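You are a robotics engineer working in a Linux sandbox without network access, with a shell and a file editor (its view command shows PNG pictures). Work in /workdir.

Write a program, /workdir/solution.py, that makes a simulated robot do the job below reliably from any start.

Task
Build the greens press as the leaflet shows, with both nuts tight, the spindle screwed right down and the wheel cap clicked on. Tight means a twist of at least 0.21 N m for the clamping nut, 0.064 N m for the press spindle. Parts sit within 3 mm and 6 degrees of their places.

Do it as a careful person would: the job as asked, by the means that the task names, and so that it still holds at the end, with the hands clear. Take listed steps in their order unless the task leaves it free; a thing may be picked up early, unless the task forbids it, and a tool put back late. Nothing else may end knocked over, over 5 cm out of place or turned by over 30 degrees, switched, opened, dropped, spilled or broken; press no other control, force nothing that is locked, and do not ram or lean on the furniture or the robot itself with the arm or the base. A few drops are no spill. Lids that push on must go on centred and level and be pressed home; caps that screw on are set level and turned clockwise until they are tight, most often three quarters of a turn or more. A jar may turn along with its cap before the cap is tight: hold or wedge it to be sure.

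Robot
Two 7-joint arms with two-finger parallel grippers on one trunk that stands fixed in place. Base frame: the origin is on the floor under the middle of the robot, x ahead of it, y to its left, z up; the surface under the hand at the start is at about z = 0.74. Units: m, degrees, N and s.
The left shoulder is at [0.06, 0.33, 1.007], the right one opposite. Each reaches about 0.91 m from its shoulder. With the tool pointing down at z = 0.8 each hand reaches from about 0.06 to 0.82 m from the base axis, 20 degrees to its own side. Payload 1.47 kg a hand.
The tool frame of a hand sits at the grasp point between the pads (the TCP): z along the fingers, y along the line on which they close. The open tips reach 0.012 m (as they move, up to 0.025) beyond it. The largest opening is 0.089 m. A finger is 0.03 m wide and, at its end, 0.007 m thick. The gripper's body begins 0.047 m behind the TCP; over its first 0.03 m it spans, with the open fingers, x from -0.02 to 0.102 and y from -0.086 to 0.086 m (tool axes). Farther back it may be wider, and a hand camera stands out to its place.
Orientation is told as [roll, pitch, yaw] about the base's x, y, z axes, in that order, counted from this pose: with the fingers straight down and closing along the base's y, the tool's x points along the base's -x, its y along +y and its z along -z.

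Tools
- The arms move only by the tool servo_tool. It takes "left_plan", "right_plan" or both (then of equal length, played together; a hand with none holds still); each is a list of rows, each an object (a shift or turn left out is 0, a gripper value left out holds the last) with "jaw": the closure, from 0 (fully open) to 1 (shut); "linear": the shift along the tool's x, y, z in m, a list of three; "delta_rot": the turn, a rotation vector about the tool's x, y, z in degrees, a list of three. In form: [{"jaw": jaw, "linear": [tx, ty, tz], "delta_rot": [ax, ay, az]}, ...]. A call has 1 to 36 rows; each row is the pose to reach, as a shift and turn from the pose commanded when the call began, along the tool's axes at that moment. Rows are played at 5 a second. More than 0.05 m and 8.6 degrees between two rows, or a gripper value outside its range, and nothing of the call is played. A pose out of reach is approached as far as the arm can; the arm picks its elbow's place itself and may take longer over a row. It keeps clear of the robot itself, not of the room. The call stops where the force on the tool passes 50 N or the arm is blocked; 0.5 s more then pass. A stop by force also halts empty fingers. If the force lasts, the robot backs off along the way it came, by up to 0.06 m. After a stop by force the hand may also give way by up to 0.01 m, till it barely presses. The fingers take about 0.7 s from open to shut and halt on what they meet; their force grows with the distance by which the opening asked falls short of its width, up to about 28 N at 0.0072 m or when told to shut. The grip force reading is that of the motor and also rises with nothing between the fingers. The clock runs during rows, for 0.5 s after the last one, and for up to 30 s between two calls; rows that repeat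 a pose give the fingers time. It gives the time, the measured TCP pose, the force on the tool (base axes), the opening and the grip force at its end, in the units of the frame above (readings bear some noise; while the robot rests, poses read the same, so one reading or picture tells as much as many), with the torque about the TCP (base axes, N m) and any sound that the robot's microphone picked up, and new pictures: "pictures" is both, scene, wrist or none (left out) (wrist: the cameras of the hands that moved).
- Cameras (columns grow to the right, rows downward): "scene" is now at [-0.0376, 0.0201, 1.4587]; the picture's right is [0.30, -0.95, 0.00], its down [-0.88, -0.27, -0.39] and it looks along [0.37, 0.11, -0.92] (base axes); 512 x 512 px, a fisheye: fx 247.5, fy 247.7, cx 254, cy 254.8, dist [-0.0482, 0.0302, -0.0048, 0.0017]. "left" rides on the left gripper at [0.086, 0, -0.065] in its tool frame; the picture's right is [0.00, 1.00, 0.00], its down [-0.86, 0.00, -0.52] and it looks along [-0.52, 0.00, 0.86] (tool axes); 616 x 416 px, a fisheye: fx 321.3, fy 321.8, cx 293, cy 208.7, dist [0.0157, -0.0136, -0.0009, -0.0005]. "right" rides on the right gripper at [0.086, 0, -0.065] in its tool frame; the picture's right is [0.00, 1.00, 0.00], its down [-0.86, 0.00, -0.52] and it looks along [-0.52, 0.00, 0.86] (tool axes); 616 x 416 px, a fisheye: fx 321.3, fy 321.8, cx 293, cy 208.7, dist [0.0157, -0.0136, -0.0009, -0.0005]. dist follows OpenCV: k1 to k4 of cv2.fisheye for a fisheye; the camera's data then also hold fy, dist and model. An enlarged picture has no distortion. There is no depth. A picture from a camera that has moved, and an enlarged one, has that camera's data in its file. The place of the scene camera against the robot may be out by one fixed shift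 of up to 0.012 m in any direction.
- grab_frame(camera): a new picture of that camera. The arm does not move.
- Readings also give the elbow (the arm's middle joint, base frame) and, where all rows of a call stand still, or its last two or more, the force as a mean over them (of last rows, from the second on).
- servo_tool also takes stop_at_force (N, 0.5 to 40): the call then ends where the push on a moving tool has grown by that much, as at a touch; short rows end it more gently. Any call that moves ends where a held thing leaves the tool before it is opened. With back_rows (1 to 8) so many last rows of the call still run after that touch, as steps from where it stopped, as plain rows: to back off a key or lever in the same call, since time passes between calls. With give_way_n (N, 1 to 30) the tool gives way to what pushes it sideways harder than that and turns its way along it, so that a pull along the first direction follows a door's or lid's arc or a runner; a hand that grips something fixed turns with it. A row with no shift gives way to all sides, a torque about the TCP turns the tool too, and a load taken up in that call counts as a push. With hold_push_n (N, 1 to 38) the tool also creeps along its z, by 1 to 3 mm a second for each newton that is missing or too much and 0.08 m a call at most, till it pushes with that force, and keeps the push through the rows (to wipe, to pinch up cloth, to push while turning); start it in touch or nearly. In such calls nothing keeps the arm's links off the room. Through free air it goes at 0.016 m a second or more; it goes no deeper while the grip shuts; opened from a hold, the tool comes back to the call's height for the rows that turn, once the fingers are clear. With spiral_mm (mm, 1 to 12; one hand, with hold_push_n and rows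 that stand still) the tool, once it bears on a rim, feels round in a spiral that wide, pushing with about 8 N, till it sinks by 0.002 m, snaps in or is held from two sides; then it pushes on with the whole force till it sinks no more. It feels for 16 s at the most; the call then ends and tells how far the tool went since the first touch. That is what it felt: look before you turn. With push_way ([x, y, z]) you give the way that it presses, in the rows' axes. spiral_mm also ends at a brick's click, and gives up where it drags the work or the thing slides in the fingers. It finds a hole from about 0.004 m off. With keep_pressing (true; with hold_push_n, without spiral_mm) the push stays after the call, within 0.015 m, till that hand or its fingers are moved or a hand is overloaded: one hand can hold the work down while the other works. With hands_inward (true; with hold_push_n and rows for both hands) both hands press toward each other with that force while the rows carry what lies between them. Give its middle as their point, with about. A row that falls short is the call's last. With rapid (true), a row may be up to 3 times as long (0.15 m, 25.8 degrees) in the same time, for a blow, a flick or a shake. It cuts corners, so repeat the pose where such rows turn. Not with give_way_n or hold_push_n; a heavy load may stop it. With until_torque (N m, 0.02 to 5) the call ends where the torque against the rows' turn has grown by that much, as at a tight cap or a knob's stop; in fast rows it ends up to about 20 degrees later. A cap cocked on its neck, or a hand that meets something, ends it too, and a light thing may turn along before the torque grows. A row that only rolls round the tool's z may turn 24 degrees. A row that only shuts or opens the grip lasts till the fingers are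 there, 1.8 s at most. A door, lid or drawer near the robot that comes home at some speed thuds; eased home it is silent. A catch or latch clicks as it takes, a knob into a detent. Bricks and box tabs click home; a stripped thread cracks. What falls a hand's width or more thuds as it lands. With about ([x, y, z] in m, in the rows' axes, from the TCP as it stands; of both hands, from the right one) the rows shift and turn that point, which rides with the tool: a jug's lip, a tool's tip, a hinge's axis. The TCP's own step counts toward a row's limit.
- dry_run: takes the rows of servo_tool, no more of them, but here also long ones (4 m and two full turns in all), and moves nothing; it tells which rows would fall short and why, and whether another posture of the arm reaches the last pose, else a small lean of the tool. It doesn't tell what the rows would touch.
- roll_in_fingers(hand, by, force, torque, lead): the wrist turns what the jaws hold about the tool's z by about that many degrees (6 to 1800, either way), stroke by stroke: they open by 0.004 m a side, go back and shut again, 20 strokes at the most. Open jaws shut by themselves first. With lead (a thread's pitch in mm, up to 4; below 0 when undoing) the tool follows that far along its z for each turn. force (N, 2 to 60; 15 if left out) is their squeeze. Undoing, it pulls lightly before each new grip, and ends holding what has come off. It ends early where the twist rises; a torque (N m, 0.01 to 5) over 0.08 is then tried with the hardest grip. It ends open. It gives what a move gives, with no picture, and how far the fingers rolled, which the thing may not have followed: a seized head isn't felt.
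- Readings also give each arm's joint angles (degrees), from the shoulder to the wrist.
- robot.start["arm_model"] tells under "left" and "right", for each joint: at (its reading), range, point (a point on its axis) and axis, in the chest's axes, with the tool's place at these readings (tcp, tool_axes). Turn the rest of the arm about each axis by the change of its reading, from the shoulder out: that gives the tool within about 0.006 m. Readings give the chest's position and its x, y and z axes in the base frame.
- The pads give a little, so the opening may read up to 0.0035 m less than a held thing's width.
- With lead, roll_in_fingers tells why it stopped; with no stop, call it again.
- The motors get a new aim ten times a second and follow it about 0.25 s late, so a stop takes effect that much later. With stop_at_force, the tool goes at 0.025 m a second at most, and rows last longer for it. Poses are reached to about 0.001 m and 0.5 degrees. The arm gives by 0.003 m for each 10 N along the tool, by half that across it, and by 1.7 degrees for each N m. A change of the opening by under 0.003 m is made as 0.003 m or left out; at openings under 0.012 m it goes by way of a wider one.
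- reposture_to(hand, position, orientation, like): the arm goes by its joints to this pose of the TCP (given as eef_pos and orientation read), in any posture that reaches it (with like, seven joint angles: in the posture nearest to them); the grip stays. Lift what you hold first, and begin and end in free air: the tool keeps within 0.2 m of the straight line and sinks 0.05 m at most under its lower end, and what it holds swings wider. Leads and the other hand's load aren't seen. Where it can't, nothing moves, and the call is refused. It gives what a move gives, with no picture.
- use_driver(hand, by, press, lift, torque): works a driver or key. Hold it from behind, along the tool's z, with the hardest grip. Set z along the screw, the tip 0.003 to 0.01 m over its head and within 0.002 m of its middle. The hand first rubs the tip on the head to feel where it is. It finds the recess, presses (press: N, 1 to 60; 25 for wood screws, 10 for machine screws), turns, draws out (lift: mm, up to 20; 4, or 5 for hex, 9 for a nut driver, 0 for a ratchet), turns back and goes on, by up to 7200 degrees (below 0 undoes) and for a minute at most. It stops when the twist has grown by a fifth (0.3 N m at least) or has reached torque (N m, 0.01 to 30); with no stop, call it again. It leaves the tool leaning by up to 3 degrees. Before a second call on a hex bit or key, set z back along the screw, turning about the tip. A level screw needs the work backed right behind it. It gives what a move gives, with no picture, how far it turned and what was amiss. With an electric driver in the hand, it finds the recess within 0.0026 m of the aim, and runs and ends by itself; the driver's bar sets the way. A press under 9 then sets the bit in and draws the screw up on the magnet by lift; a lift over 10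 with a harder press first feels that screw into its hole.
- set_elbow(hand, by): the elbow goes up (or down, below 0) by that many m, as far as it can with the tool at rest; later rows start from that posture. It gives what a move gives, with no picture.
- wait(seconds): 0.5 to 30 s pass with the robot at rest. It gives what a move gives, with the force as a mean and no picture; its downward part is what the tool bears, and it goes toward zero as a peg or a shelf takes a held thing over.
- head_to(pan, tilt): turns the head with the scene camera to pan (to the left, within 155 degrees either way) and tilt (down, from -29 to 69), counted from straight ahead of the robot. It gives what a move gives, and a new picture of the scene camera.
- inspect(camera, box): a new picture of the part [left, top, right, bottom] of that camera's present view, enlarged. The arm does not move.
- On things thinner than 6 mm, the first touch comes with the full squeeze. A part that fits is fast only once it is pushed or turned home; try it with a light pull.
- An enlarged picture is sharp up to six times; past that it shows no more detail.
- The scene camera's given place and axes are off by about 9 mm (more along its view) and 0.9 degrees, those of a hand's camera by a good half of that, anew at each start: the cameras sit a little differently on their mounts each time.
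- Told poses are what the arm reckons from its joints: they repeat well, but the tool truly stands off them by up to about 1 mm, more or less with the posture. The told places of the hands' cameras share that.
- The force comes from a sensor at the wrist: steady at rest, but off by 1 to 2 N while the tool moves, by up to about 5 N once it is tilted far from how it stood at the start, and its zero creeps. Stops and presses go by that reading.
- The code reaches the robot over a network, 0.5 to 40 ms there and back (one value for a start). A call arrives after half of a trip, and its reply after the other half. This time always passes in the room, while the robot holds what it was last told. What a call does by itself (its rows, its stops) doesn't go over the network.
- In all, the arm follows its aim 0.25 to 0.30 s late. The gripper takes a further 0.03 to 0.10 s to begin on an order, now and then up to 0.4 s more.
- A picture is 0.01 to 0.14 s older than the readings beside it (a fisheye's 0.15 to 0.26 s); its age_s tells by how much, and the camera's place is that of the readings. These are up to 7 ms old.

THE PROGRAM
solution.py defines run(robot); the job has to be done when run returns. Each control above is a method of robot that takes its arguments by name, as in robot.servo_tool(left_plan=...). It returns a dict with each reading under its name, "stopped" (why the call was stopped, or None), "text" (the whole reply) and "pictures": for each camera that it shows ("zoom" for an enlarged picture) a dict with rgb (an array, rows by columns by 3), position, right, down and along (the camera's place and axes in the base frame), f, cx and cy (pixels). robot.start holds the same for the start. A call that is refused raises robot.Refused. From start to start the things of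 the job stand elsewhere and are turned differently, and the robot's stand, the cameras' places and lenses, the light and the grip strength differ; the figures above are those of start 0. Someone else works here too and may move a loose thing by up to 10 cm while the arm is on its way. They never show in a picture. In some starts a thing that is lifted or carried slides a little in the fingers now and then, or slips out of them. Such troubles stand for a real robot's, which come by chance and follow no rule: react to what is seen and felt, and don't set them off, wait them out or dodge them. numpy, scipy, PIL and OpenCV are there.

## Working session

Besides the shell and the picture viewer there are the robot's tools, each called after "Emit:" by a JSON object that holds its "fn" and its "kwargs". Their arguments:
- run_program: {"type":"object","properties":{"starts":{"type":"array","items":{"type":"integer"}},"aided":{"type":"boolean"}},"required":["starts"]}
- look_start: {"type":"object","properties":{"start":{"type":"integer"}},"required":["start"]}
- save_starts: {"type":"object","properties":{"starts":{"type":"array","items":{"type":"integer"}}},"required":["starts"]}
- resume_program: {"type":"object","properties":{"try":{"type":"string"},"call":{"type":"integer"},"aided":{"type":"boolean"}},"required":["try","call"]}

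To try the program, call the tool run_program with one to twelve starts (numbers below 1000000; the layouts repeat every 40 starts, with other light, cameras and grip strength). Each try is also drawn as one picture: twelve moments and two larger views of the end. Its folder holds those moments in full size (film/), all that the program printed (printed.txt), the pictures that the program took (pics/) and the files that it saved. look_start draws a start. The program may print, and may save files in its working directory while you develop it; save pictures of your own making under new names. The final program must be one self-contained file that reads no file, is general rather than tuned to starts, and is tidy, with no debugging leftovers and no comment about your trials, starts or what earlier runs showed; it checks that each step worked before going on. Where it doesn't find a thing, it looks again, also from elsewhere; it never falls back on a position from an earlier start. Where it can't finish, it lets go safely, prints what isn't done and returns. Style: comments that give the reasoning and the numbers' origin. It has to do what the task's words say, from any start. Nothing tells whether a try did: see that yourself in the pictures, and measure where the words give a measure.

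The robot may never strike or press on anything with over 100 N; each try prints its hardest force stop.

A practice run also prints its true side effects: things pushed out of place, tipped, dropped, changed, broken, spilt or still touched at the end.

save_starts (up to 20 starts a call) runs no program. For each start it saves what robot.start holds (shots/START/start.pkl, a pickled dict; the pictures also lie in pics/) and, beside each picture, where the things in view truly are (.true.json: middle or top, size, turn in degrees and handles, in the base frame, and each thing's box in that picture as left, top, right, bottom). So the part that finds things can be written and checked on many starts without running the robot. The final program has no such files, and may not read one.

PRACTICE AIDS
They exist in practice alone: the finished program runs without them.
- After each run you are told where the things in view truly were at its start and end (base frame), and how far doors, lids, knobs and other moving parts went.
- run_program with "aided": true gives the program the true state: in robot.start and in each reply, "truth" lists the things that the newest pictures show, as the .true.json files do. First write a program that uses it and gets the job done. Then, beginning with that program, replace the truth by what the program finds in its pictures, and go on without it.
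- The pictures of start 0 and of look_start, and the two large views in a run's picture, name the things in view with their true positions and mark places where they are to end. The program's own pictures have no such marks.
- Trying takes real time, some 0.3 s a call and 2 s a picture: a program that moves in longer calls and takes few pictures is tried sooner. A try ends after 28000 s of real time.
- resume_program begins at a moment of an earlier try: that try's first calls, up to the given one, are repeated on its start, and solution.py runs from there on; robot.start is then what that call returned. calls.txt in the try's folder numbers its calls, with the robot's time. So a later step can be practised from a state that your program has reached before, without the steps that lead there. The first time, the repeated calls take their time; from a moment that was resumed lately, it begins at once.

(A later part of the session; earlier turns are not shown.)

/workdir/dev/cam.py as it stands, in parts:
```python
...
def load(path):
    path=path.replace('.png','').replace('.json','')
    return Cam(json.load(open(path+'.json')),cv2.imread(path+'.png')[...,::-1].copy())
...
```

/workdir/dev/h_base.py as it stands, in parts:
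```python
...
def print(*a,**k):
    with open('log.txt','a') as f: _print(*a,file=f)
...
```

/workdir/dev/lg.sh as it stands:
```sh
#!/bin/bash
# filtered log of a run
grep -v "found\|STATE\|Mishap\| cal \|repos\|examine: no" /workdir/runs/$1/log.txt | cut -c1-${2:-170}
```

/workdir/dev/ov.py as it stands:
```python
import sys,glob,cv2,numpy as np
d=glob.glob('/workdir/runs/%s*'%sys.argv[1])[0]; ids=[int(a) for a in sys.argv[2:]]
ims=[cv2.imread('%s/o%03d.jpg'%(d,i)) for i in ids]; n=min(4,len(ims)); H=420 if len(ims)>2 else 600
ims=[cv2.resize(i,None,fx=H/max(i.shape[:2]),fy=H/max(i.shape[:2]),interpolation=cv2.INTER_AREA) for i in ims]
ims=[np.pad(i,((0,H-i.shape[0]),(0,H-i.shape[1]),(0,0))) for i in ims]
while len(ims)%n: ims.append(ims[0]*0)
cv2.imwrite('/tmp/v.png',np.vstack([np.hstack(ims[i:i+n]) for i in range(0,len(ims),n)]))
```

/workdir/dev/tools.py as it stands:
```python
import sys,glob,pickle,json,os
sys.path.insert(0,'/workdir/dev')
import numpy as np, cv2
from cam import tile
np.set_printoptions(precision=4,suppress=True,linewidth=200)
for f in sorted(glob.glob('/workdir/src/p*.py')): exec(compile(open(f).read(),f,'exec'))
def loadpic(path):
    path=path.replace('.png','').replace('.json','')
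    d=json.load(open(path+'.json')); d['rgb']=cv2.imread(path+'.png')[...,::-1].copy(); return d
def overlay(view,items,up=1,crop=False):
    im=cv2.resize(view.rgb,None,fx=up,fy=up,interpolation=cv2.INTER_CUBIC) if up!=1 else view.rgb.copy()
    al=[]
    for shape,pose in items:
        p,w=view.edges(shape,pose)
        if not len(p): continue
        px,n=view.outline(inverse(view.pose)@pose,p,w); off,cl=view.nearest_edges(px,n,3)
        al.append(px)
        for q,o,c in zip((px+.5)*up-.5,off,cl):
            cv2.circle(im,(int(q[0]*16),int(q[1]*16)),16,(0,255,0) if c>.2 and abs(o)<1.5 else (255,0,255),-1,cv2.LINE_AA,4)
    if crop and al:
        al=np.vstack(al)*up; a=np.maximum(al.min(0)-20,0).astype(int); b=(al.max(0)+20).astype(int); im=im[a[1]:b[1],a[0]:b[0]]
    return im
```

```bash
cd /workdir; tail -14 src/p5_arm.py; cat src/p6_plan*; cat dev/st.py dev/ed.py dev/mk.sh
```

```text
        self.lens.pose = self.pose @ self.mount @ self.fix
        pixels = self.lens.pixels(points)
        size = np.array(self.lens.rgb.shape[1::-1])
        low, high = np.clip(pixels.min(0), 0, size), np.clip(pixels.max(0), 0, size)
        # A sixfold enlargement is the most that adds detail.
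        half = max((high - low).max() / 2 + margin * self.lens.scale(points.mean(0)), size[0] / 12)
        if half > 0.45 * size[1]:
            return self.picture()
        middle = np.clip((low + high) / 2, half, size - half)
        box = [int(v) for v in np.r_[middle - half, middle + half]]
        self.settle()
        return self.view(self.robot.inspect(camera=self.side, box=box)["pictures"]["zoom"])


# --------------------------------------------------------------------------
# Choosing how to hold a part
# --------------------------------------------------------------------------

PAD = 15 * MM           # half the width of a finger
SLANTS = (0, 10, 20, 30, 40, 50, -15, -30)      # of the fingers against a part that stays upright
SLANTS_TO_FIT = (0, 10, 20, 30, -15, -30)       # a steep hand is surer when it has to push
ANY_SLANT = range(-120, 121, 10)


class Grasp:
    """One way for an arm to hold a part. `hold` is the tool's pose in the part's frame."""

    def __init__(self, arm, thing, pinch, spin, slant, roomy):
        self.arm, self.thing, self.pinch, self.spin, self.roomy = arm, thing, pinch, spin, roomy
        self.opening = pinch.width + pinch.play + (16 if roomy else 8) * MM
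        # Slanted pads reach down only with a corner, so a low part is taken near that corner.
        tool, tip = hand_pose((0, 0, 0), 0, slant), tip_length(pinch.width)
        aside = -np.clip(slant / 30, -1, 1) * max(0, PAD - 1.2 * pinch.bite) * (abs(slant) < 55)
        contact = carry(tool, (aside, 0, tip - pinch.bite))
        lowest = carry(tool, [(-PAD, 0, tip), (PAD, 0, tip)])[:, 2].min()
        self.hold = (turn("Z", spin) @ pinch.base
                     @ shift(pinch.at[0] - contact[0], pinch.at[1], pinch.low - lowest) @ tool)
        self.pose = thing.pose @ self.hold
        self.clear = None

    def cost(self):
        lopsided, shallow = abs(self.pinch.at[0]) / 0.05, max(0, 1 - self.pinch.bite / 0.008)
        return (self.arm.cost(self.pose) + self.arm.failures(self.pose)
                + lopsided + shallow + (0 if self.roomy else 0.5))

    def fits(self, things):
        """Whether the hand has room here, open and shut, and can rise from here with the part."""
        if self.clear is None:
            wide, shut = (self.arm.balls(self.pose, width) for width in (self.opening, self.pinch.width))
            both = np.vstack([wide, shut])
            both[both[:, 3] > 20 * MM, 3] += (10 if self.roomy else 0) * MM     # all but the fingers
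            hand = self.pinch.width, self.thing.shape, inverse(self.hold)
            self.clear = (all(clearance(wide + (0, 0, rise, 0), [self.thing]) > 0.5 * MM
                              and clearance(both + (0, 0, rise, 0), things) > 0.5 * MM
                              for rise in (0, 0.02, 0.04, 0.07, 0.1))
                          and np.isfinite(self.arm.strain(self.arm.raised(self.pose, things, MARGIN, *hand))))
        return self.clear


def plan_move(part, goal, arms, things, slants):
    """The easiest pair of grasps (pick, place) that takes a part to the goal pose, or None."""
    shape, there = part.shape, Thing(part.shape, goal)
    things = [thing for thing in things if thing is not part]
    upright = lean(part.pose) < 20 and lean(goal) < 20
    pairs = []
    pinches = shape.pinches[:1] if upright and shape in (SPINDLE, SLEEVE) else shape.pinches
    for arm, pinch, roomy in product(arms, pinches, (True, False)):
        for slant in (0,) if lean(pinch.base) else slants if upright else ANY_SLANT:
            picks, places = ([(cost, grasp) for spin in pinch.spins if np.isfinite(
                cost := (grasp := Grasp(arm, thing, pinch, spin, slant, roomy)).cost())]
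                for thing in (part, there))
            # The part's symmetry lets it be put down turned by any multiple of its period.
            period = max(1, shape.period)
            pairs += [(a + b, pick, place) for (a, pick), (b, place) in product(picks, places)
                      if (pick.spin - place.spin) % period == 0]
    pairs.sort(key=lambda pair: pair[0])
    return next(((pick, place) for _, pick, place in pairs if pick.fits(things) and place.fits(things)), None)


def plan_transfer(part, spots, arms, things):
    """The grasp that takes a part to one of these spots, and the pose in which it ends; or None."""
    for spot in spots:
        if moves := plan_move(part, spot, arms, things, SLANTS):
            return moves[0], moves[1].pose @ inverse(moves[0].hold)
    # What can't be stood up from where it lies is laid down nearer, pointing a better way.
    for spot in spots:
        options = []
        for rest, yaw in product((*part.shape.rests, *part.shape.falls), range(0, 360, 45)):
            between = Thing(part.shape, spot @ turn("Z", yaw) @ rest)
            if (20 < lean(rest) < 160 and between.gap(things) > 0.01
                    and (then := plan_move(between, spot, arms, things, SLANTS))
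                    and (first := plan_move(part, between.pose, arms, things, SLANTS))):
                options.append(first + then)
        if options:
            pick, place, *_ = min(options, key=lambda grasps: sum(grasp.cost() for grasp in grasps))
            return pick, place.pose @ inverse(pick.hold)
    return None


def way_back(shape):
    """The shift by which the fingers draw back from a part that is to fall over."""
    return shift(z=-0.04 - 1.4 * shape.radius)


def any_pinches(part):
    """Grips for a part that none of its own can get at: across any bit of it, from any side."""
    points = sorted(part.points()[:12], key=lambda point: np.linalg.norm(point - part.middle()))[:4]
    floor = part.foot()[2] + 1.5 * MM
    return [Pinch(8, 0, 5, every=360, play=play,
                  base=inverse(part.pose) @ standing(x, y, max(z - 8 * MM, floor), way))
            for (x, y, z), way, play in product(points, range(0, 360, 20), (20, 45))]


def plan_tumble(part, pinches, spots, arms, things):
    """The grasp that turns an overturned part furthest toward upright, and where to let it go; or None.

    So close to the table the hand can turn by little more than a right angle. That is enough:
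    let go a few mm up, the part drops onto its side or its foot, whichever is nearer.
    A slender part wouldn't stay up, so it is only laid down elsewhere."""
    shape, options = part.shape, []
    wanted = lean(shape.rests[0] if shape is SPINDLE else part.pose if shape is SLEEVE else np.eye(4))
    slopes = np.array(list(product(range(-35, 76, 10), (0, -20, 20, -35, 35))))      # tilt and roll
    tools = np.array([hand_pose((0, 0, 0), 0, *slope) for slope in slopes])
    awkward = np.abs(slopes - (20, 0)) @ (1 / 70, 1 / 30)
    for arm, pinch, slant, roomy in product(arms, pinches, range(-30, 71, 10), (True, False)):
        balls = hand_balls(pinch.width)
        lowest = (tools[:, 2, :3] @ balls[:, :3].T - balls[:, 3]).min(axis=1)
        for spin in pinch.spins:
            pick = Grasp(arm, part, pinch, spin, slant, roomy)
            if np.isfinite(cost := pick.cost()):
                # For each slope of the hand: how the part leans, and how far it is from the table.
                up = (tools @ inverse(pick.hold))[:, 2]
                leans = np.degrees(np.arccos(np.clip(up[:, 2], -1, 1)))
                drops = np.maximum(0, (up[:, :3] @ shape.rims.T).min(axis=1) + up[:, 3] - lowest + 2 * MM)
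                costs = np.maximum(10, np.abs(leans - wanted)) / 15 + drops / (4 * MM) + awkward
                options += [(cost + costs[i], pick, tools[i], drops[i]) for i in np.argsort(costs)[:3]]
    for _, pick, tool, drop in sorted(options, key=lambda option: option[0]):
        if pick.fits(things):
            arm, foot = pick.arm, Thing(shape, tool @ inverse(pick.hold)).foot()
            poses = [spot @ standing(0, 0, drop, way) @ shift(*-foot) @ tool
                     for spot in spots for way in range(0, 360, 20)]
            for pose in sorted(poses, key=lambda pose: arm.cost(pose) + arm.failures(pose)):
                end = Thing(shape, pose @ inverse(pick.hold))
                if all(np.isfinite(arm.cost(stop)) and clearance(arm.balls(stop, pick.opening), things) > 0
                       for stop in (pose, pose @ way_back(shape))) and end.gap(things) > 0.01:
                    return pick, end.pose
    return None
exec(open('/workdir/dev/sv.py').read())
class Fake:
    def __init__(s): s.start=pickle.load(open('/workdir/shots/0/start.pkl','rb'))
def state(run,tag):
    folder=glob.glob(f'/workdir/runs/{run}*')[0]
    d=pickle.load(open(f'{folder}/state_{tag}.pkl','rb')); w=Workplace(Fake())
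    w.things=[Thing(SHAPES[n],p) for n,p,_ in d['things']]; w.loose=[t for t,(_,_,l) in zip(w.things,d['things']) if l]
    w.survey=Survey([unpack(v) for v in pickle.load(open(f'{folder}/survey.pkl','rb'))])
    return w,[w.things[i] for i in d['extra'] or []]
def show(w,path='/tmp/v.png',cols=3):
    ims=[]
    for v in w.survey.views:
        v.hidden_by=[]; ims.append(overlay(v,[(t.shape,t.pose) for t in w.things]))
    while len(ims)%cols: ims.append(ims[0]*0)
    cv2.imwrite(path,np.vstack([np.hstack(ims[i:i+cols]) for i in range(0,len(ims),cols)])[...,::-1])
def _p(f): return f if '/' in f else '/workdir/src/%s.py'%f
def sub(f,a,b,n=1):
    f=_p(f); s=open(f).read(); assert s.count(a)>=1,(f,a); open(f,'w').write(s.replace(a,b) if n==0 else s.replace(a,b,n))
def between(f,a,b,new):
    f=_p(f); s=open(f).read(); i=s.index(a); j=s.index(b,i); open(f,'w').write(s[:i]+new+s[j:])
#!/bin/bash
# builds solution.py from the parts, plus an optional harness
cd /workdir; cat src/p*.py "$@" > solution.py; python3 -m py_compile solution.py
```

```bash
cd /workdir; ls runs | tail -22; dev/lg.sh 046_start309 200 | awk '/step 7/,0' | head -90
```

```text
043_start251
043_start255
044_start256
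044_start257
044_start258
044_start259
044_start260
044_start261
045_start256
045_start257
046_start300
046_start301
046_start302
046_start303
046_start304
046_start305
046_start306
046_start307
046_start308
046_start309
046_start310
046_start311
=== step 7 short spacer t883 call 324
 pick short spacer left (0.409 -0.229 z8 lean0 b0) [-60.   0.  -0.] w22 roomy t883 call 324
  o52 sight spacer [-0.6 -0.7 0.0|0.0 0.0 0.0] 0.90
   #329 servo l {'stop_at_force': 5} z36.0 F [0.3, 0.6, 1.2] w 0.0376 stopped in row 6 (left hand): FORCE;  
TROUBLE the fingers didn't get hold of the short spacer
=== step 7 short spacer t894 call 333
 pick short spacer left (0.409 -0.230 z8 lean0 b0) [-15.   0.  -0.] w22 roomy t894 call 333
  o53 sight spacer [-0.1 -0.6 0.0|0.0 0.0 0.0] 0.90
   #338 servo l {'stop_at_force': 5} z35.9 F [0.0, -0.1, 1.3] w 0.0384 stopped in row 7 (left hand): FORCE;  
TROUBLE the fingers didn't get hold of the short spacer
=== step 7 short spacer t904 call 342
 pick short spacer left (0.409 -0.231 z8 lean0 b0) [-105.    0.   -0.] w22 roomy t904 call 342
  o54 sight spacer [0.5 0.9 0.0|0.0 0.0 -0.0] 0.88
   #347 servo l {'stop_at_force': 5} z36.0 F [-0.3, 0.8, 1.9] w 0.0384 stopped in row 7 (left hand): FORCE;  
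TROUBLE the fingers didn't get hold of the short spacer
=== step 7 short spacer t915 call 351
  HUNT short spacer 22s round 1 0.75(0.370 -0.286 z7 lean1 b-0) 0.52(0.412 -0.232 z11 lean89 b168) 0.47(0.646 0.111 z43 lean1 b-0) 0.47(0.634 0.205 z143 lean90 b-90) 0.45(0.648 0.186 z140 lean1 b90)
  o56 IDENT spacer at [ 0.37  -0.286  0.738] -> 0.90 (0.369 -0.285 z8 lean0 b-0)  1s
  o58 IDENT spacer at [0.646 0.111 0.775] -> 0.00 (0.666 0.158 z50 lean99 b88)  10s
  o60 IDENT spacer at [0.634 0.205 0.872] -> 0.00 (0.647 0.191 z146 lean65 b-18)  20s
  o62 IDENT spacer at [0.648 0.186 0.872] -> 0.39 (0.681 0.162 z145 lean83 b-179)  19s
  o64 IDENT spacer at [0.627 0.2   0.751] -> 0.61 (0.636 0.206 z22 lean98 b90)  580s
TROUBLE no hand can take the short spacer to its place
=== step 7 short spacer t1696 call 411
  HUNT short spacer 28s round 2 0.73(0.370 -0.284 z8 lean1 b-0) 0.59(0.410 -0.229 z8 lean1 b-0) 0.44(0.640 0.063 z42 lean90 b-155) 0.38(0.572 0.100 z19 lean88 b-8) 0.36(0.617 0.140 z22 lean4 b0)
  o66 IDENT spacer at [ 0.37  -0.284  0.739] -> 0.92 (0.368 -0.285 z8 lean0 b-0)  2s
  o68 IDENT spacer at [0.64  0.063 0.771] -> 0.00 (0.649 0.077 z43 lean90 b-68)  10s
  o70 IDENT spacer at [0.572 0.1   0.748] -> 0.00 (0.593 0.080 z22 lean65 b-178)  12s
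  o72 IDENT spacer at [0.617 0.14  0.754] -> 0.00 (0.644 0.109 z36 lean90 b180)  8s
  o74 IDENT spacer at [0.628 0.085 0.776] -> 0.00 (0.628 0.085 z44 lean0 b0)  6s
  o76 IDENT spacer at [0.643 0.183 0.9  ] -> -0.00 (0.660 0.162 z172 lean23 b-20)  12s
  HUNT short spacer 32s round 3 0.53(0.410 -0.230 z9 lean1 b-0) 0.44(0.575 0.189 z21 lean89 b10) 0.44(0.577 0.203 z20 lean89 b10) 0.42(0.575 0.152 z21 lean89 b10) 0.40(0.587 0.136 z21 lean88 b-75)
  o78 IDENT spacer at [0.575 0.189 0.75 ] -> 0.00 (0.578 0.169 z13 lean70 b180)  17s
  o80 IDENT spacer at [0.577 0.203 0.749] -> 0.00 (0.579 0.198 z16 lean70 b180)  16s
  o82 IDENT spacer at [0.575 0.152 0.75 ] -> 0.42 (0.579 0.134 z19 lean69 b180)  16s
  o84 IDENT spacer at [0.587 0.136 0.749] -> 0.54 (0.578 0.117 z19 lean78 b180)  12s
  o86 IDENT spacer at [0.596 0.154 0.749] -> 0.50 (0.579 0.120 z22 lean77 b-180)  11s
  o88 IDENT spacer at [0.695 0.174 0.75 ] -> 0.32 (0.690 0.157 z29 lean98 b63)  17s
  HUNT short spacer 33s round 4 0.53(0.410 -0.230 z9 lean1 b-0) 0.46(0.577 0.178 z21 lean86 b-2) 0.46(0.578 0.199 z21 lean87 b2) 0.37(0.586 0.206 z20 lean89 b90) 0.34(0.578 0.204 z18 lean1 b0)
  o90 IDENT spacer at [0.577 0.178 0.749] -> 0.35 (0.578 0.196 z22 lean81 b-180)  16s
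  o92 IDENT spacer at [0.669 0.203 0.749] -> 0.00 (0.651 0.189 z19 lean13 b125)  14s
  o94 IDENT spacer at [0.586 0.206 0.748] -> 0.42 (0.579 0.198 z17 lean68 b180)  16s
  o96 IDENT spacer at [0.578 0.199 0.749] -> 0.36 (0.582 0.201 z18 lean67 b88)  14s
  o98 IDENT spacer at [0.727 0.203 0.75 ] -> 0.54 (0.729 0.201 z16 lean90 b180)  13s
 pick short spacer left (0.729 0.201 z16 lean90 b180) [-90.  41.  -0.] w16 roomy t2393 call 588
  o99 sight spacer [-0.9 -0.0 0.0|-0.0 0.0 0.5] 0.49
  o101 IDENT spacer at [0.729 0.201 0.745] -> 0.51 (0.729 0.200 z19 lean90 b0)  13s
   not as expected (0.729 0.200 z19 lean90 b0)
 pick short spacer left (0.729 0.200 z19 lean90 b0) [ 90. -31.  -0.] w16 roomy t2427 call 597
  o102 sight spacer [-0.4 3.9 0.0|0.0 0.0 -0.6] 0.53
  o104 IDENT spacer at [0.729 0.2   0.749] -> 0.57 (0.729 0.201 z17 lean90 b0)  21s
   #610 servo l {'stop_at_force': 5} z34.7 F [-0.4, 0.0, 0.7] w 0.0319 stopped in row 30 (left hand): FORCE;  
TROUBLE the fingers didn't get hold of the short spacer
=== step 7 short spacer t2494 call 615
 pick short spacer left (0.729 0.201 z17 lean90 b0) [-90.  41.  -0.] w16 roomy t2497 call 615
  o105 sight spacer [-0.5 0.0 0.0|-0.0 0.0 -0.1] 0.52
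  o107 IDENT spacer at [0.729 0.201 0.746] -> 0.54 (0.729 0.201 z19 lean90 b0)  23s
TROUBLE the fingers didn't get hold of the short spacer
=== step 7 short spacer t2564 call 633
 pick short spacer left (0.729 0.201 z19 lean90 b0) [-90.  36.  -0.] w16 roomy t2566 call 633
  o108 sight spacer [-0.5 -0.1 0.0|-0.0 0.0 0.1] 0.48
  o110 IDENT spacer at [0.729 0.201 0.748] -> 0.57 (0.729 0.201 z16 lean90 b0)  26s
   #645 servo l {'stop_at_force': 5} z39.8 F [-0.4, 0.0, 0.2] w 0.0323 stopped in row 36 (left hand): FORCE;  
TROUBLE the fingers didn't get hold of the short spacer
=== step 7 short spacer t2632 call 650
  HUNT short spacer 25s round 5 0.68(0.369 -0.284 z7 lean2 b-0) 0.55(0.409 -0.229 z8 lean2 b-0) 0.50(0.646 0.113 z42 lean0 b-0) 0.45(0.578 0.104 z20 lean90 b148) 0.41(0.627 0.181 z142 lean88 b173)
  o112 IDENT spacer at [ 0.369 -0.284  0.739] -> 0.91 (0.368 -0.285 z8 lean0 b-0)  1s
  o114 IDENT spacer at [0.627 0.181 0.871] -> 0.00 (0.647 0.189 z144 lean51 b-21)  12s
  o116 IDENT spacer at [0.726 0.145 0.749] -> 0.53 (0.729 0.186 z18 lean90 b180)  15s
  o118 IDENT spacer at [0.646 0.113 0.774] -> 0.00 (0.659 0.157 z45 lean78 b-97)  9s
  o120 IDENT spacer at [0.578 0.104 0.749] -> 0.00 (0.576 0.083 z12 lean99 b0)  13s
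  o122 IDENT spacer at [0.627 0.149 0.872] -> 0.54 (0.626 0.136 z144 lean98 b0)  15s
  HUNT short spacer 37s round 6 0.51(0.410 -0.230 z9 lean1 b-0) 0.47(0.576 0.152 z21 lean90 b13) 0.37(0.576 0.174 z20 lean91 b-168) 0.33(0.625 0.095 z48 lean89 b148) 0.32(0.626 0.080 z46 lean91 b32)
  o124 IDENT spacer at [0.326 0.217 0.74 ] -> 0.00 (0.299 0.221 z11 lean87 b-82)  9s
  o126 IDENT spacer at [0.576 0.152 0.75 ] -> 0.42 (0.579 0.134 z17 lean69 b180)  19s
  o128 IDENT spacer at [0.625 0.095 0.777] -> 0.00 (0.608 0.055 z48 lean80 b-157)  9s
  o130 IDENT spacer at [0.626 0.08  0.775] -> 0.00 (0.605 0.058 z42 lean100 b20)  9s
  o132 IDENT spacer at [0.655 0.191 0.898] -> 0.00 (0.684 0.168 z169 lean84 b-178)  14s
  o134 IDENT spacer at [0.727 0.169 0.75 ] -> 0.00 (0.729 0.201 z11 lean90 b1)  17s
  HUNT short spacer 37s round 7 0.51(0.410 -0.230 z9 lean1 b-0) 0.43(0.581 0.205 z20 lean90 b-74) 0.41(0.627 0.097 z47 lean91 b172) 0.40(0.575 0.157 z21 lean88 b9) 0.37(0.577 0.177 z21 lean89 b12)
  o136 IDENT spacer at [0.613 0.204 0.75 ] -> 0.65 (0.624 0.206 z24 lean96 b91)  16s
 pick short spacer right (0.624 0.206 z24 lean96 b91) [ 11.  60. -11.] w16 roomy t3234 call 800
  o137 sight spacer [4.7 -3.0 0.0|-0.0 0.0 0.2] 0.26
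  o139 IDENT spacer at [0.624 0.206 0.752] -> 0.65 (0.636 0.207 z24 lean99 b90)  13s
   not as expected (0.636 0.207 z24 lean99 b90)
TROUBLE no hand can take the short spacer to its place
=== step 7 short spacer t3293 call 817
  HUNT short spacer 29s round 8 0.71(0.370 -0.284 z8 lean2 b-0) 0.59(0.410 -0.229 z8 lean1 b0) 0.46(0.586 0.123 z22 lean91 b148) 0.43(0.574 0.099 z22 lean89 b-10) 0.39(0.578 0.111 z21 lean90 b147)
STEP TIMEOUT
calls 839 t3393 jmax [102.  59.  59. 154.  76.  86. 140.]
```

```bash
cd /workdir; dev/lg.sh 046_start300 190 | awk '/step 15/,0' | head -50; python3 dev/ov.py 046_start300 97 98 99 100 117 118
```

```text
=== step 15 press spindle t2282 call 525
 pick press spindle right (0.848 -0.172 z15 lean80 b61) [-35.  29.  12.] w15 roomy t2302 call 525
  o96 sight spindle [-3.0 0.6 0.0|-0.0 -0.0 1.1] 0.77
  o97 take spindle [-1.0 1.1 0.0|0.0 -0.0 -0.8] 0.81
 set down (0.484 0.139 z7 lean80 b-135) [136.   0.  10.] 
   #538 servo r {'stop_at_force': 5} z50.9 F [-0.5, 0.2, -0.2] w 0.0159 stopped in row 12 (right hand): FORCE;  
  o98 let_go spindle [2.6 -2.3 0.0|-0.0 0.0 5.0] 0.51
  o100 IDENT spindle at [0.451 0.106 0.74 ] -> 0.38 (0.464 0.096 z15 lean80 b-121)  17s
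TROUBLE the press spindle is gone from its place
=== step 15 press spindle t2384 call 553
  HUNT press spindle 41s round 1 0.63(0.630 0.263 z57 lean1 b0) 0.63(0.459 0.100 z14 lean80 b-129) 0.59(0.601 0.118 z58 lean0 b-0) 0.53(0.614 0.110 z57 lean1 b0) 0.49(0.656 0.118 z57 lean0 b
  o102 IDENT spindle at [0.63  0.263 0.75 ] -> 0.00 (0.636 0.261 z46 lean162 b-48)  36s
  o104 IDENT spindle at [0.601 0.118 0.751] -> 0.00 (0.596 0.135 z58 lean18 b-78)  28s
  o106 IDENT spindle at [0.614 0.11  0.75 ] -> 0.34 (0.640 0.110 z57 lean24 b27)  17s
  o108 IDENT spindle at [0.656 0.118 0.75 ] -> 0.00 (0.644 0.134 z33 lean130 b-160)  34s
  o110 IDENT spindle at [0.569 0.197 0.778] -> 0.42 (0.572 0.187 z84 lean22 b39)  18s
  o112 IDENT spindle at [0.647 0.264 0.751] -> 0.00 (0.631 0.261 z47 lean16 b165)  30s
  HUNT press spindle 48s round 2 0.68(0.461 0.099 z16 lean80 b-129) 0.63(0.609 0.264 z25 lean77 b168) 0.55(0.698 0.152 z58 lean1 b-0) 0.46(0.597 0.275 z57 lean2 b-0) 0.45(0.587 0.123 z23 lea
  o114 IDENT spindle at [0.609 0.264 0.747] -> 0.00 (0.628 0.254 z46 lean163 b-55)  21s
  o116 IDENT spindle at [0.698 0.152 0.75 ] -> 0.37 (0.701 0.167 z53 lean163 b99)  35s
  o118 IDENT spindle at [0.461 0.099 0.741] -> 0.35 (0.465 0.095 z15 lean80 b-120)  24s
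  o120 IDENT spindle at [0.597 0.275 0.75 ] -> 0.00 (0.618 0.267 z34 lean113 b158)  15s
  o122 IDENT spindle at [0.587 0.123 0.748] -> 0.00 (0.586 0.134 z51 lean163 b79)  23s
  o124 IDENT spindle at [0.642 0.18  0.775] -> 0.00 (0.612 0.184 z81 lean25 b-153)  23s
  HUNT press spindle 57s round 3 0.68(0.464 0.096 z14 lean80 b-130) 0.46(0.597 0.275 z57 lean2 b-0) 0.46(0.686 0.170 z57 lean1 b-0) 0.45(0.644 0.207 z84 lean1 b-0) 0.44(0.626 0.275 z58 lean2
  o126 IDENT spindle at [0.686 0.17  0.75 ] -> 0.00 (0.684 0.188 z52 lean146 b102)  32s
  o128 IDENT spindle at [0.644 0.207 0.777] -> 0.00 (0.606 0.252 z66 lean59 b-174)  24s
  o130 IDENT spindle at [0.648 0.084 0.749] -> 0.00 (0.629 0.098 z57 lean12 b130)  34s
  o132 IDENT spindle at [0.589 0.243 0.751] -> 0.00 (0.623 0.229 z32 lean80 b-174)  14s
  o134 IDENT spindle at [ 0.677 -0.23   0.738] -> 0.00 (0.685 -0.236 z22 lean80 b-1)  13s
  o136 IDENT spindle at [0.692 0.901 0.739] -> 0.00 (0.671 0.882 z33 lean131 b-160)  15s
TROUBLE the press spindle is nowhere to be seen
=== step 15 press spindle t3451 call 737
  HUNT press spindle 33s round 4 0.66(0.459 0.100 z14 lean79 b-127) 0.57(0.615 0.110 z57 lean1 b-0) 0.53(0.627 0.292 z56 lean3 b0) 0.52(0.671 0.191 z85 lean0 b-0) 0.52(0.651 0.169 z83 lean1 
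  o138 IDENT spindle at [0.627 0.292 0.749] -> 0.00 (0.608 0.275 z44 lean49 b158)  23s
  o140 IDENT spindle at [0.671 0.191 0.778] -> 0.31 (0.686 0.215 z95 lean0 b0)  21s
  o142 IDENT spindle at [0.651 0.169 0.776] -> 0.00 (0.636 0.139 z50 lean80 b-67)  24s
  o144 IDENT spindle at [0.685 0.146 0.749] -> 0.00 (0.675 0.159 z47 lean147 b-142)  32s
  o146 IDENT spindle at [0.626 0.276 0.753] -> 0.00 (0.644 0.257 z41 lean147 b-40)  26s
  o148 IDENT spindle at [0.674 0.255 0.75 ] -> 0.00 (0.658 0.242 z15 lean80 b20)  32s
  HUNT press spindle 45s round 5 0.64(0.463 0.099 z16 lean79 b-126) 0.50(0.698 0.153 z57 lean0 b0) 0.49(0.632 0.275 z55 lean1 b0) 0.47(0.667 0.149 z57 lean0 b-0) 0.46(0.640 0.111 z23 lean80 
  o150 IDENT spindle at [0.667 0.149 0.75 ] -> 0.00 (0.678 0.163 z47 lean146 b80)  29s
  o152 IDENT spindle at [0.64  0.111 0.749] -> 0.00 (0.636 0.120 z42 lean132 b-160)  23s
  o154 IDENT spindle at [0.646 0.223 0.776] -> 0.00 (0.677 0.229 z93 lean0 b0)  26s
  o156 IDENT spindle at [0.653 0.264 0.747] -> 0.00 (0.646 0.250 z46 lean162 b-60)  31s
  o158 IDENT spindle at [0.669 0.246 0.75 ] -> 0.00 (0.665 0.227 z23 lean86 b38)  31s
  o160 IDENT spindle at [0.698 0.153 0.749] -> 0.38 (0.699 0.168 z55 lean163 b103)  31s
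  HUNT press spindle 50s round 6 0.70(0.464 0.097 z16 lean80 b-130) 0.50(0.624 0.281 z25 lean80 b149) 0.49(0.679 0.161 z59 lean2 b0) 0.49(0.653 0.264 z24 lean78 b-53) 0.49(0.685 0.182 z57 le
  o162 IDENT spindle at [0.628 0.207 0.775] -> 0.00 (0.612 0.206 z50 lean80 b-80)  16s
  o164 IDENT spindle at [0.451 0.092 0.738] -> 0.33 (0.454 0.092 z22 lean114 b-121)  18s
```

View /tmp/v.png

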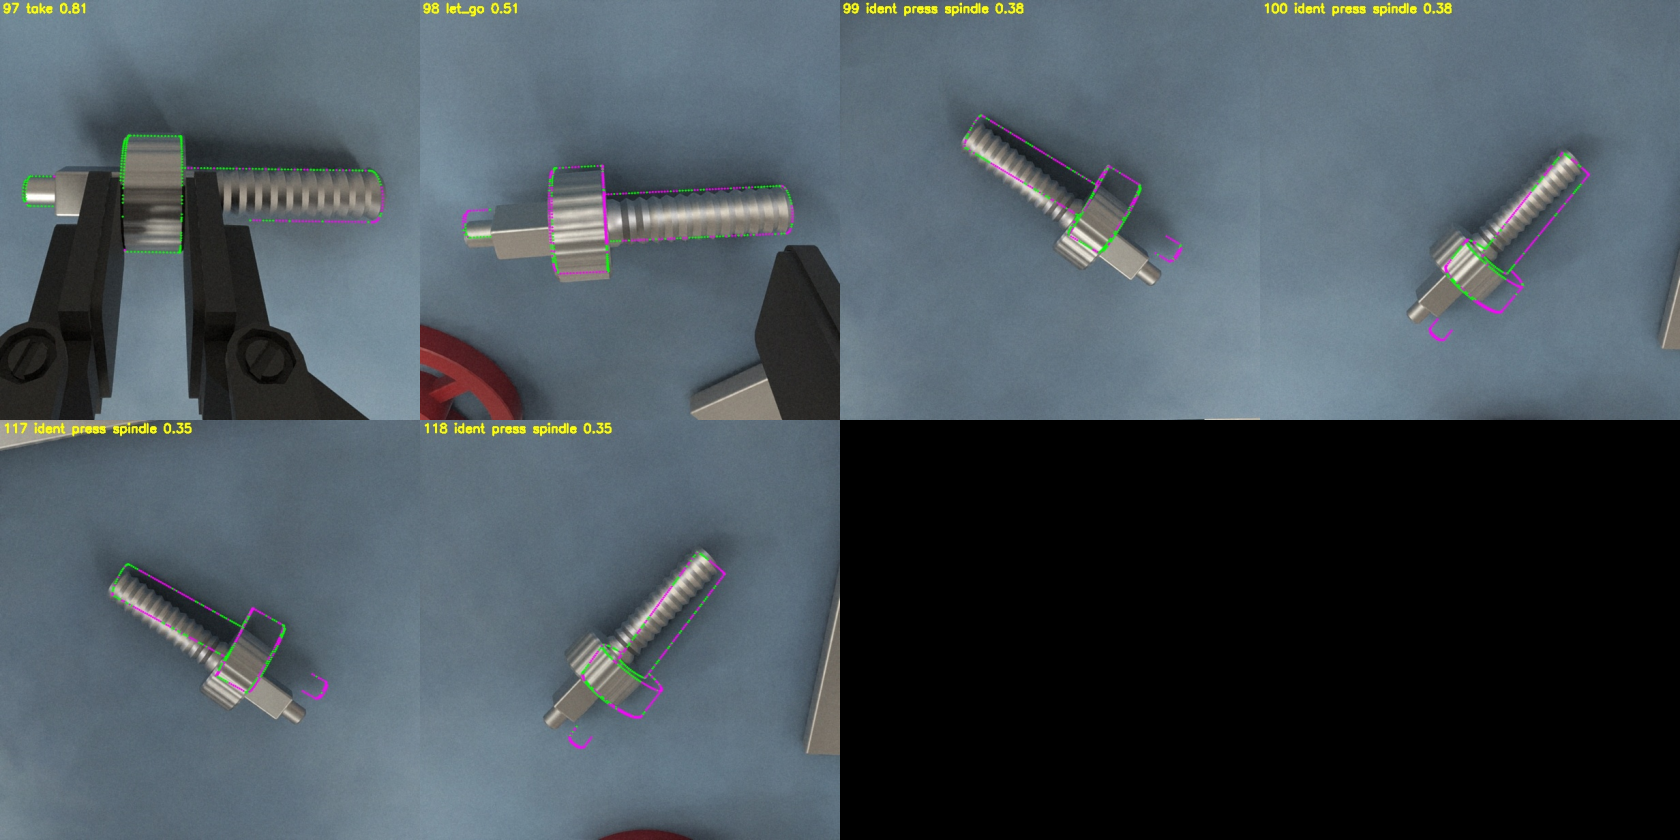

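```bash
cd /workdir; python3 dev/ov.py 046_start309 52 53 54 55; ls /tmp/fl2; wc -l /tmp/fl2; for r in 300 301 302 303 306 307 308 309 311; do echo "-- $r"; dev/lg.sh 046_start$r 150 | awk '/step 0/,/step 1 /' | grep "stand \|let_go\|off\|pick\|aim_at\|take"; done; ls runs/046_start301
```

```text
/tmp/fl2
74 /tmp/fl2
-- 300
  o1 locate_stand stand [0.3 -0.4 0.0|0.0 0.0 0.0] 0.82
  o2 locate_stand stand [-1.3 -0.4 0.0|0.0 0.0 0.0] 0.59
  stand [0.6197 0.1937] 96.26
 pick drip dish left (0.629 0.434 z14 lean0 b0) [15.  0. -0.] w5 roomy t479 call 90
  o4 take dish [-0.3 0.6 0.0|-0.0 -0.0 0.0] 0.75
  o7 let_go dish [-1.6 -1.1 0.0|-0.0 0.0 0.0] 0.72
 pick drip dish left (0.618 0.192 z24 lean0 b-69) [-54.   0.  -0.] w5 roomy t513 call 109
  o9 take dish [0.8 -0.2 0.0|0.0 0.0 -0.0] 0.68
  o12 let_go dish [0.6 -0.2 0.0|-0.0 -0.0 -0.0] 0.72
  off [1.0 -0.3 0.0|0.0 0.0 -165.0]
-- 301
  o1 locate_stand stand [-0.9 -0.8 0.0|0.0 0.0 0.0] 0.92
  o2 locate_stand stand [-0.5 -0.9 0.0|0.0 0.0 0.0] 0.77
  stand [0.6022 0.2433] 94.14
 pick drip dish left (0.609 0.509 z14 lean0 b-0) [30.  0. -0.] w5 roomy t481 call 86
  o4 take dish [-0.4 -0.7 0.0|0.0 0.0 0.0] 0.78
  o7 let_go dish [-1.7 -1.0 0.0|-0.0 -0.0 -0.0] 0.62
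 pick drip dish left (0.601 0.242 z24 lean0 b-86) [-56.  -0.  -0.] w5 roomy t516 call 105
  o11 take dish [0.4 0.3 0.0|0.0 -0.0 -0.0] 0.70
  o14 let_go dish [0.2 0.2 0.0|0.0 0.0 0.0] 0.69
  off [0.3 -0.1 0.0|-0.0 -0.0 -180.0]
-- 302
  o1 locate_stand stand [-1.0 -1.2 0.0|0.0 0.0 0.0] 0.89
  o2 locate_stand stand [-0.7 -1.6 0.0|0.0 0.0 0.0] 0.75
  stand [0.6659 0.2007] 86.94
 pick drip dish left (0.682 0.432 z14 lean0 b-0) [30.  0. -0.] w5 roomy t477 call 86
  o4 take dish [0.8 1.3 0.0|-0.0 0.0 -0.0] 0.76
  o7 let_go dish [-0.1 -1.4 0.0|0.0 -0.0 0.0] 0.80
  off [0.0 -1.2 0.0|-0.0 0.0 165.0]
-- 303
  o1 locate_stand stand [-1.4 -0.1 0.0|0.0 0.0 0.0] 0.87
  o2 locate_stand stand [-1.3 -1.4 0.0|0.0 0.0 0.0] 0.75
  stand [0.6583 0.0856] 96.87
 pick drip dish left (0.673 0.336 z14 lean0 b0) [15.  0. -0.] w5 roomy t474 call 84
  o4 take dish [0.9 0.4 0.0|-0.0 -0.0 0.0] 0.79
  o6 let_go dish [0.4 -0.7 0.0|-0.0 -0.0 0.0] 0.83
 pick drip dish left (0.659 0.084 z24 lean0 b-83) [-68.   0.  -0.] w5 roomy t515 call 104
  o8 take dish [0.4 -0.8 0.0|-0.0 -0.0 0.0] 0.77
  o11 let_go dish [0.2 -0.8 0.0|0.0 0.0 -0.0] 0.82
  off [0.2 -0.8 0.0|0.0 0.0 180.0]
-- 306
  o1 locate_stand stand [-0.8 -1.6 0.0|0.0 0.0 0.0] 0.90
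  o2 locate_stand stand [0.2 -1.7 0.0|0.0 0.0 0.0] 0.76
  stand [0.536  0.2394] 92.91
 pick drip dish left (0.546 0.475 z14 lean0 b-0) [30.  0. -0.] w5 roomy t484 call 85
  o4 take dish [0.2 0.4 0.0|-0.0 0.0 0.0] 0.74
  o7 let_go dish [-0.1 0.4 0.0|-0.0 0.0 0.0] 0.64
  off [0.1 0.3 0.0|-0.0 0.0 -180.0]
-- 307
  o1 locate_stand stand [-1.5 -1.7 0.0|0.0 0.0 0.0] 0.91
  o2 locate_stand stand [-0.7 -1.8 0.0|0.0 0.0 0.0] 0.78
  stand [0.5672 0.2281] 86.24
 pick drip dish left (0.614 0.489 z14 lean0 b0) [ 0.  0. -0.] w5 roomy t474 call 86
  o4 take dish [-1.2 0.6 0.0|-0.0 0.0 0.0] 0.82
  o7 let_go dish [-2.1 0.5 0.0|0.0 0.0 0.0] 0.70
 pick drip dish left (0.565 0.228 z24 lean0 b-64) [-64.   0.  -0.] w5 roomy t509 call 105
  o9 take dish [-0.3 -0.1 0.0|-0.0 0.0 0.0] 0.65
  o12 let_go dish [-2.4 -0.5 0.0|0.0 0.0 0.0] 0.67
 pick drip dish left (0.565 0.227 z24 lean0 b-64) [-64.   0.  -0.] w5 roomy t536 call 124
  o14 take dish [-0.3 0.2 0.0|0.0 -0.0 0.0] 0.71
  o17 let_go dish [0.2 0.1 0.0|0.0 0.0 0.0] 0.67
  off [1.1 0.3 0.0|0.0 0.0 -150.0]
-- 308
  o1 locate_stand stand [-0.1 -0.3 0.0|0.0 0.0 0.0] 0.94
  o2 locate_stand stand [-0.6 -0.4 0.0|0.0 0.0 0.0] 0.79
  stand [0.5744 0.0943] 88.84
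 pick drip dish left (0.578 0.323 z14 lean0 b0) [ 0.  0. -0.] w5 roomy t481 call 90
  o4 take dish [0.4 0.7 0.0|0.0 -0.0 0.0] 0.69
  o7 let_go dish [-0.4 0.2 0.0|-0.0 -0.0 -0.0] 0.59
  off [-0.6 0.3 0.0|-0.0 0.0 -150.0]
-- 309
  o1 locate_stand stand [-1.1 0.0 0.0|0.0 0.0 0.0] 0.90
  o2 locate_stand stand [-1.5 0.3 0.0|0.0 0.0 0.0] 0.54
  stand [0.6523 0.0838] 90.20
 pick drip dish left (0.594 0.339 z14 lean0 b0) [ 0.  0. -0.] w5 roomy t537 call 118
  o4 take dish [2.1 0.4 0.0|0.0 0.0 0.0] 0.67
  o7 let_go dish [3.0 -0.3 0.0|0.0 0.0 -0.0] 0.83
 pick drip dish left (0.655 0.083 z24 lean0 b-75) [-90.   0.  -0.] w5 roomy t577 call 138
  o9 take dish [0.7 0.2 0.0|0.0 -0.0 -0.0] 0.65
  o12 let_go dish [2.8 -0.3 0.0|0.0 0.0 -0.0] 0.83
 pick drip dish left (0.656 0.083 z24 lean0 b-60) [-90.   0.  -0.] w5 roomy t611 call 158
  o14 take dish [1.0 0.0 0.0|0.0 0.0 -0.0] 0.71
  o17 let_go dish [2.4 0.3 0.0|0.0 0.0 -0.0] 0.83
 pick drip dish left (0.655 0.083 z24 lean0 b-45) [-90.   0.  -0.] w5 roomy t636 call 178
  o19 take dish [0.8 0.1 0.0|0.0 -0.0 -0.0] 0.67
  o22 let_go dish [0.5 0.5 0.0|0.0 0.0 -0.0] 0.83
  off [0.7 0.3 0.0|-0.0 -0.0 -120.0]
-- 311
  o1 locate_stand stand [0.3 -1.5 0.0|0.0 0.0 0.0] 0.90
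  o2 locate_stand stand [0.8 -1.1 0.0|0.0 0.0 0.0] 0.64
  stand [0.6977 0.1714] 89.75
 pick drip dish left (0.736 0.432 z14 lean0 b0) [-30.   0.  -0.] w5 roomy t485 call 83
  o4 take dish [1.2 -1.8 0.0|0.0 0.0 0.0] 0.70
  o7 let_go dish [-0.1 -1.8 0.0|0.0 0.0 0.0] 0.81
 pick drip dish left (0.698 0.169 z24 lean0 b-45) [-75.   0.  -0.] w5 roomy t520 call 103
  o9 take dish [-0.5 -1.3 0.0|0.0 -0.0 0.0] 0.58
  o12 let_go dish [-0.7 -0.6 0.0|0.0 0.0 0.0] 0.81
  off [-0.5 -0.5 0.0|-0.0 -0.0 -135.0]
calls.txt
exam010.pkl
exam068.pkl
exam072.pkl
exam104.pkl
film
film.png
log.txt
looks.pkl
o001.jpg
o002.jpg
o003.jpg
o004.jpg
o005.jpg
o006.jpg
o007.jpg
o008.jpg
o009.jpg
o010.jpg
o011.jpg
o012.jpg
o013.jpg
o014.jpg
o015.jpg
o016.jpg
o017.jpg
o018.jpg
o019.jpg
o020.jpg
o021.jpg
o022.jpg
o023.jpg
o024.jpg
o025.jpg
o026.jpg
o027.jpg
o028.jpg
o029.jpg
o030.jpg
o031.jpg
o032.jpg
o033.jpg
o034.jpg
o035.jpg
o036.jpg
o037.jpg
o038.jpg
o039.jpg
o040.jpg
o041.jpg
o042.jpg
o043.jpg
o044.jpg
o045.jpg
o046.jpg
o047.jpg
o048.jpg
o049.jpg
o050.jpg
o051.jpg
o052.jpg
o053.jpg
o054.jpg
o055.jpg
o056.jpg
o057.jpg
o058.jpg
o059.jpg
o060.jpg
o061.jpg
o062.jpg
o063.jpg
o064.jpg
o065.jpg
o066.jpg
o067.jpg
o068.jpg
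o069.jpg
o070.jpg
o071.jpg
o072.jpg
o073.jpg
o074.jpg
o075.jpg
o076.jpg
o077.jpg
o078.jpg
o079.jpg
o080.jpg
o081.jpg
o082.jpg
o083.jpg
o084.jpg
o085.jpg
o086.jpg
o087.jpg
o088.jpg
o089.jpg
o090.jpg
o091.jpg
o092.jpg
o093.jpg
o094.jpg
o095.jpg
o096.jpg
o097.jpg
o098.jpg
o099.jpg
o100.jpg
o101.jpg
o102.jpg
o103.jpg
o104.jpg
o105.jpg
o106.jpg
o107.jpg
o108.jpg
o109.jpg
o110.jpg
o111.jpg
o112.jpg
o113.jpg
o114.jpg
o115.jpg
o116.jpg
o117.jpg
o118.jpg
o119.jpg
o120.jpg
o121.jpg
o122.jpg
o123.jpg
o124.jpg
o125.jpg
pics
printed.txt
solution.py
state_0.pkl
state_1.pkl
state_10.pkl
state_11.pkl
state_12.pkl
state_13.pkl
state_14.pkl
state_15.pkl
state_16.pkl
state_17.pkl
state_2.pkl
state_3.pkl
state_4.pkl
state_5.pkl
state_6.pkl
state_7.pkl
state_8.pkl
state_9.pkl
state_h1.pkl
state_s.pkl
survey.pkl
survey0.pkl
survey1.pkl
```

View /tmp/v.png

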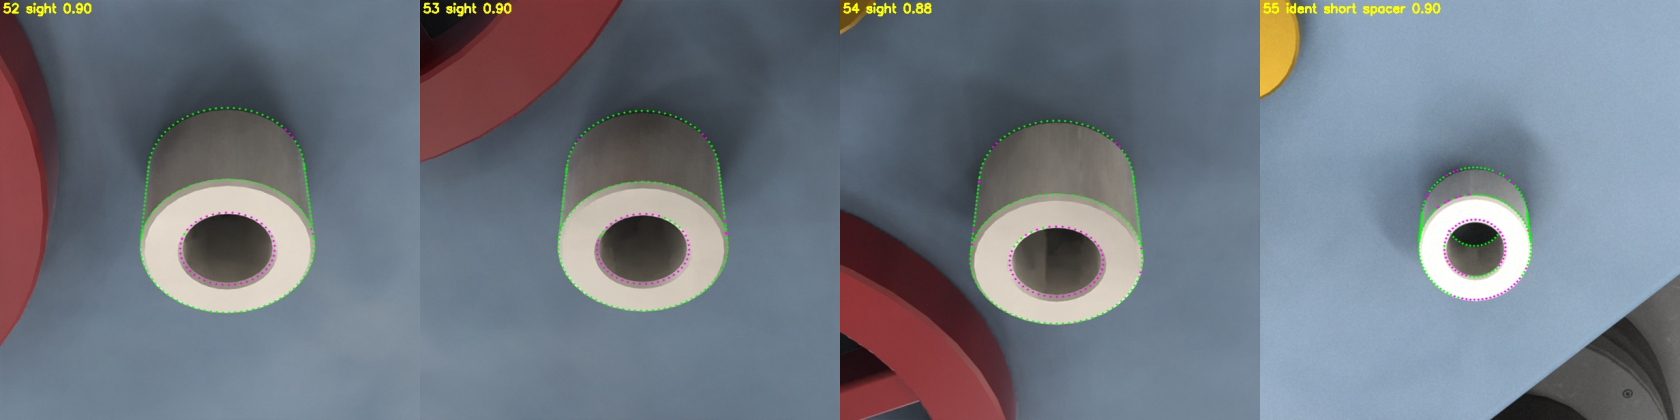

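```bash
cd /workdir; ls runs/046_start301/film | head -20; ls runs/046_start301/pics | head -8; ls runs/046_start301/pics | wc -l; cat runs/046_start301/printed.txt | head; ls shots | tr '\n' ' '; ls shots/0 shots/0/pics; cat dev/sv.py; df -h /workdir | tail -1; nproc
```

```text
00_0s.png
01_40s.png
02_111s.png
03_171s.png
04_238s.png
05_336s.png
06_473s.png
07_650s.png
08_961s.png
09_1162s.png
10_1416s.png
11_1610s.png
000_left.json
000_left.png
000_right.json
000_right.png
000_scene.json
000_scene.png
008_right.json
008_right.png
278
TROUBLE the cross beam is gone from its place
calls 671 t2915 jmax [ 76.  61.  62. 154.  88.  85. 170.]
0 1 10 11 12 13 14 15 16 17 18 19 2 20 21 22 23 24 25 26 27 28 29 3 30 31 32 33 34 35 36 37 38 39 4 5 6 7 8 9 shots/0:
pics
start.pkl

shots/0/pics:
000_left.json
000_left.png
000_left.true.json
000_right.json
000_right.png
000_right.true.json
000_scene.json
000_scene.png
000_scene.true.json
exec(open('/workdir/dev/tools.py').read())
def survey_log(n):
    f=[g for g in sorted(glob.glob(f'/workdir/runs/01[0-4]_start{n}/log.pkl'))][-1]
    return pickle.load(open(f,'rb'))
NAMES={'press stand':STAND,'drip dish':DISH,'cross trivet':TRIVET,'strainer cup':CUP,'press plate':PLATE,'long sleeve':SLEEVE,'cross beam':BEAM,'short spacer':SPACER,'thick washer':WASHER,'square bush':BUSH,'hand wheel':WHEEL,'clamping nut':NUT}
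def truth(n):
    out={}
    for f in glob.glob(f'/workdir/shots/{n%40}/pics/*.true.json'):
        d=json.load(open(f)); d=d if isinstance(d,list) else d.get('things',d)
        for t in d:
            if t['name'] in NAMES:
                out[(t['name'],round(t['centre'][0],2),round(t['centre'][1],2))]=(NAMES[t['name']],standing(*t['centre'][:2],t['foot_top_z'][0],t['yaw']+(30 if 'nut' in t['name'] else 0)))
    return list(out.values())
def unpack(d):
    v=View.__new__(View); v.__dict__.update(d); v.tone=cv2.GaussianBlur(np.log(v.rgb.astype(np.float32)+30),(0,0),.8); v.hidden_by=[]
    v.correct(inverse(v.told)@v.pose); return v
def cal_log(n,run='012'):
    d=pickle.load(open(f'/workdir/runs/{run}_start{n}/log.pkl','rb'))
    return [unpack(v) for v in d['views']],{k:([unpack(v) for v in c],p,f) for k,(c,p,f) in d['cal'].items()}
SHAPES={v.name:v for v in list(globals().values()) if isinstance(v,Shape) and v is not SQUARED_SPINDLE}
def looks(run):
    out=[]
    for i,who,v,name,p0,p,sup,hid in pickle.load(open(glob.glob(f'/workdir/runs/{run}*/looks.pkl')[0],'rb')):
        v=unpack(v); v.hidden_by=[Thing(SHAPES[n],q) for n,q in hid]; out.append((i,who,v,SHAPES[name],p0,p,sup))
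    return out
def mm(a,b):
    d=np.r_[(a[:3,3]-b[:3,3])*1e3,Rotation.from_matrix(a[:3,:3]@b[:3,:3].T).as_rotvec(degrees=True)]
    return '[%.1f %.1f %.1f|%.1f %.1f %.1f]'%tuple(d)
/dev/vda        252G   14G   68G  18% /
2
```

```bash
cd /workdir; python3 - <<'E'
import json
d=json.load(open('shots/0/pics/000_scene.true.json')); d=d if isinstance(d,list) else d.get('things',d)
for t in d[:4]: print(t)
E
python3 dev/ov.py 046_start300 1 2 7 12; cat dev/tools.py | head -40
```

```text
{'name': 'press stand', 'centre': [0.522, 0.128, 0.83], 'size': [0.26, 0.17, 0.181], 'yaw': -89.0, 'tilt': 0, 'foot_top_z': [0.74, 0.921], 'box': [229, 146, 309, 214]}
{'name': 'drip dish', 'centre': [0.534, 0.387, 0.754], 'size': [0.15, 0.15, 0.028], 'yaw': -93.0, 'tilt': 0, 'foot_top_z': [0.74, 0.768], 'box': [187, 152, 227, 185]}
{'name': 'cross trivet', 'centre': [0.377, 0.611, 0.746], 'size': [0.138, 0.138, 0.012], 'yaw': -143.0, 'tilt': 0, 'foot_top_z': [0.74, 0.752], 'box': [126, 174, 160, 204]}
{'name': 'strainer cup', 'centre': [0.351, 0.409, 0.77], 'size': [0.136, 0.136, 0.06], 'yaw': 3.0, 'tilt': 0, 'foot_top_z': [0.74, 0.8], 'box': [159, 179, 201, 222]}
import sys,glob,pickle,json,os
sys.path.insert(0,'/workdir/dev')
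import numpy as np, cv2
from cam import tile
np.set_printoptions(precision=4,suppress=True,linewidth=200)
for f in sorted(glob.glob('/workdir/src/p*.py')): exec(compile(open(f).read(),f,'exec'))
def loadpic(path):
    path=path.replace('.png','').replace('.json','')
    d=json.load(open(path+'.json')); d['rgb']=cv2.imread(path+'.png')[...,::-1].copy(); return d
def overlay(view,items,up=1,crop=False):
    im=cv2.resize(view.rgb,None,fx=up,fy=up,interpolation=cv2.INTER_CUBIC) if up!=1 else view.rgb.copy()
    al=[]
    for shape,pose in items:
        p,w=view.edges(shape,pose)
        if not len(p): continue
        px,n=view.outline(inverse(view.pose)@pose,p,w); off,cl=view.nearest_edges(px,n,3)
        al.append(px)
        for q,o,c in zip((px+.5)*up-.5,off,cl):
            cv2.circle(im,(int(q[0]*16),int(q[1]*16)),16,(0,255,0) if c>.2 and abs(o)<1.5 else (255,0,255),-1,cv2.LINE_AA,4)
    if crop and al:
        al=np.vstack(al)*up; a=np.maximum(al.min(0)-20,0).astype(int); b=(al.max(0)+20).astype(int); im=im[a[1]:b[1],a[0]:b[0]]
    return im
```

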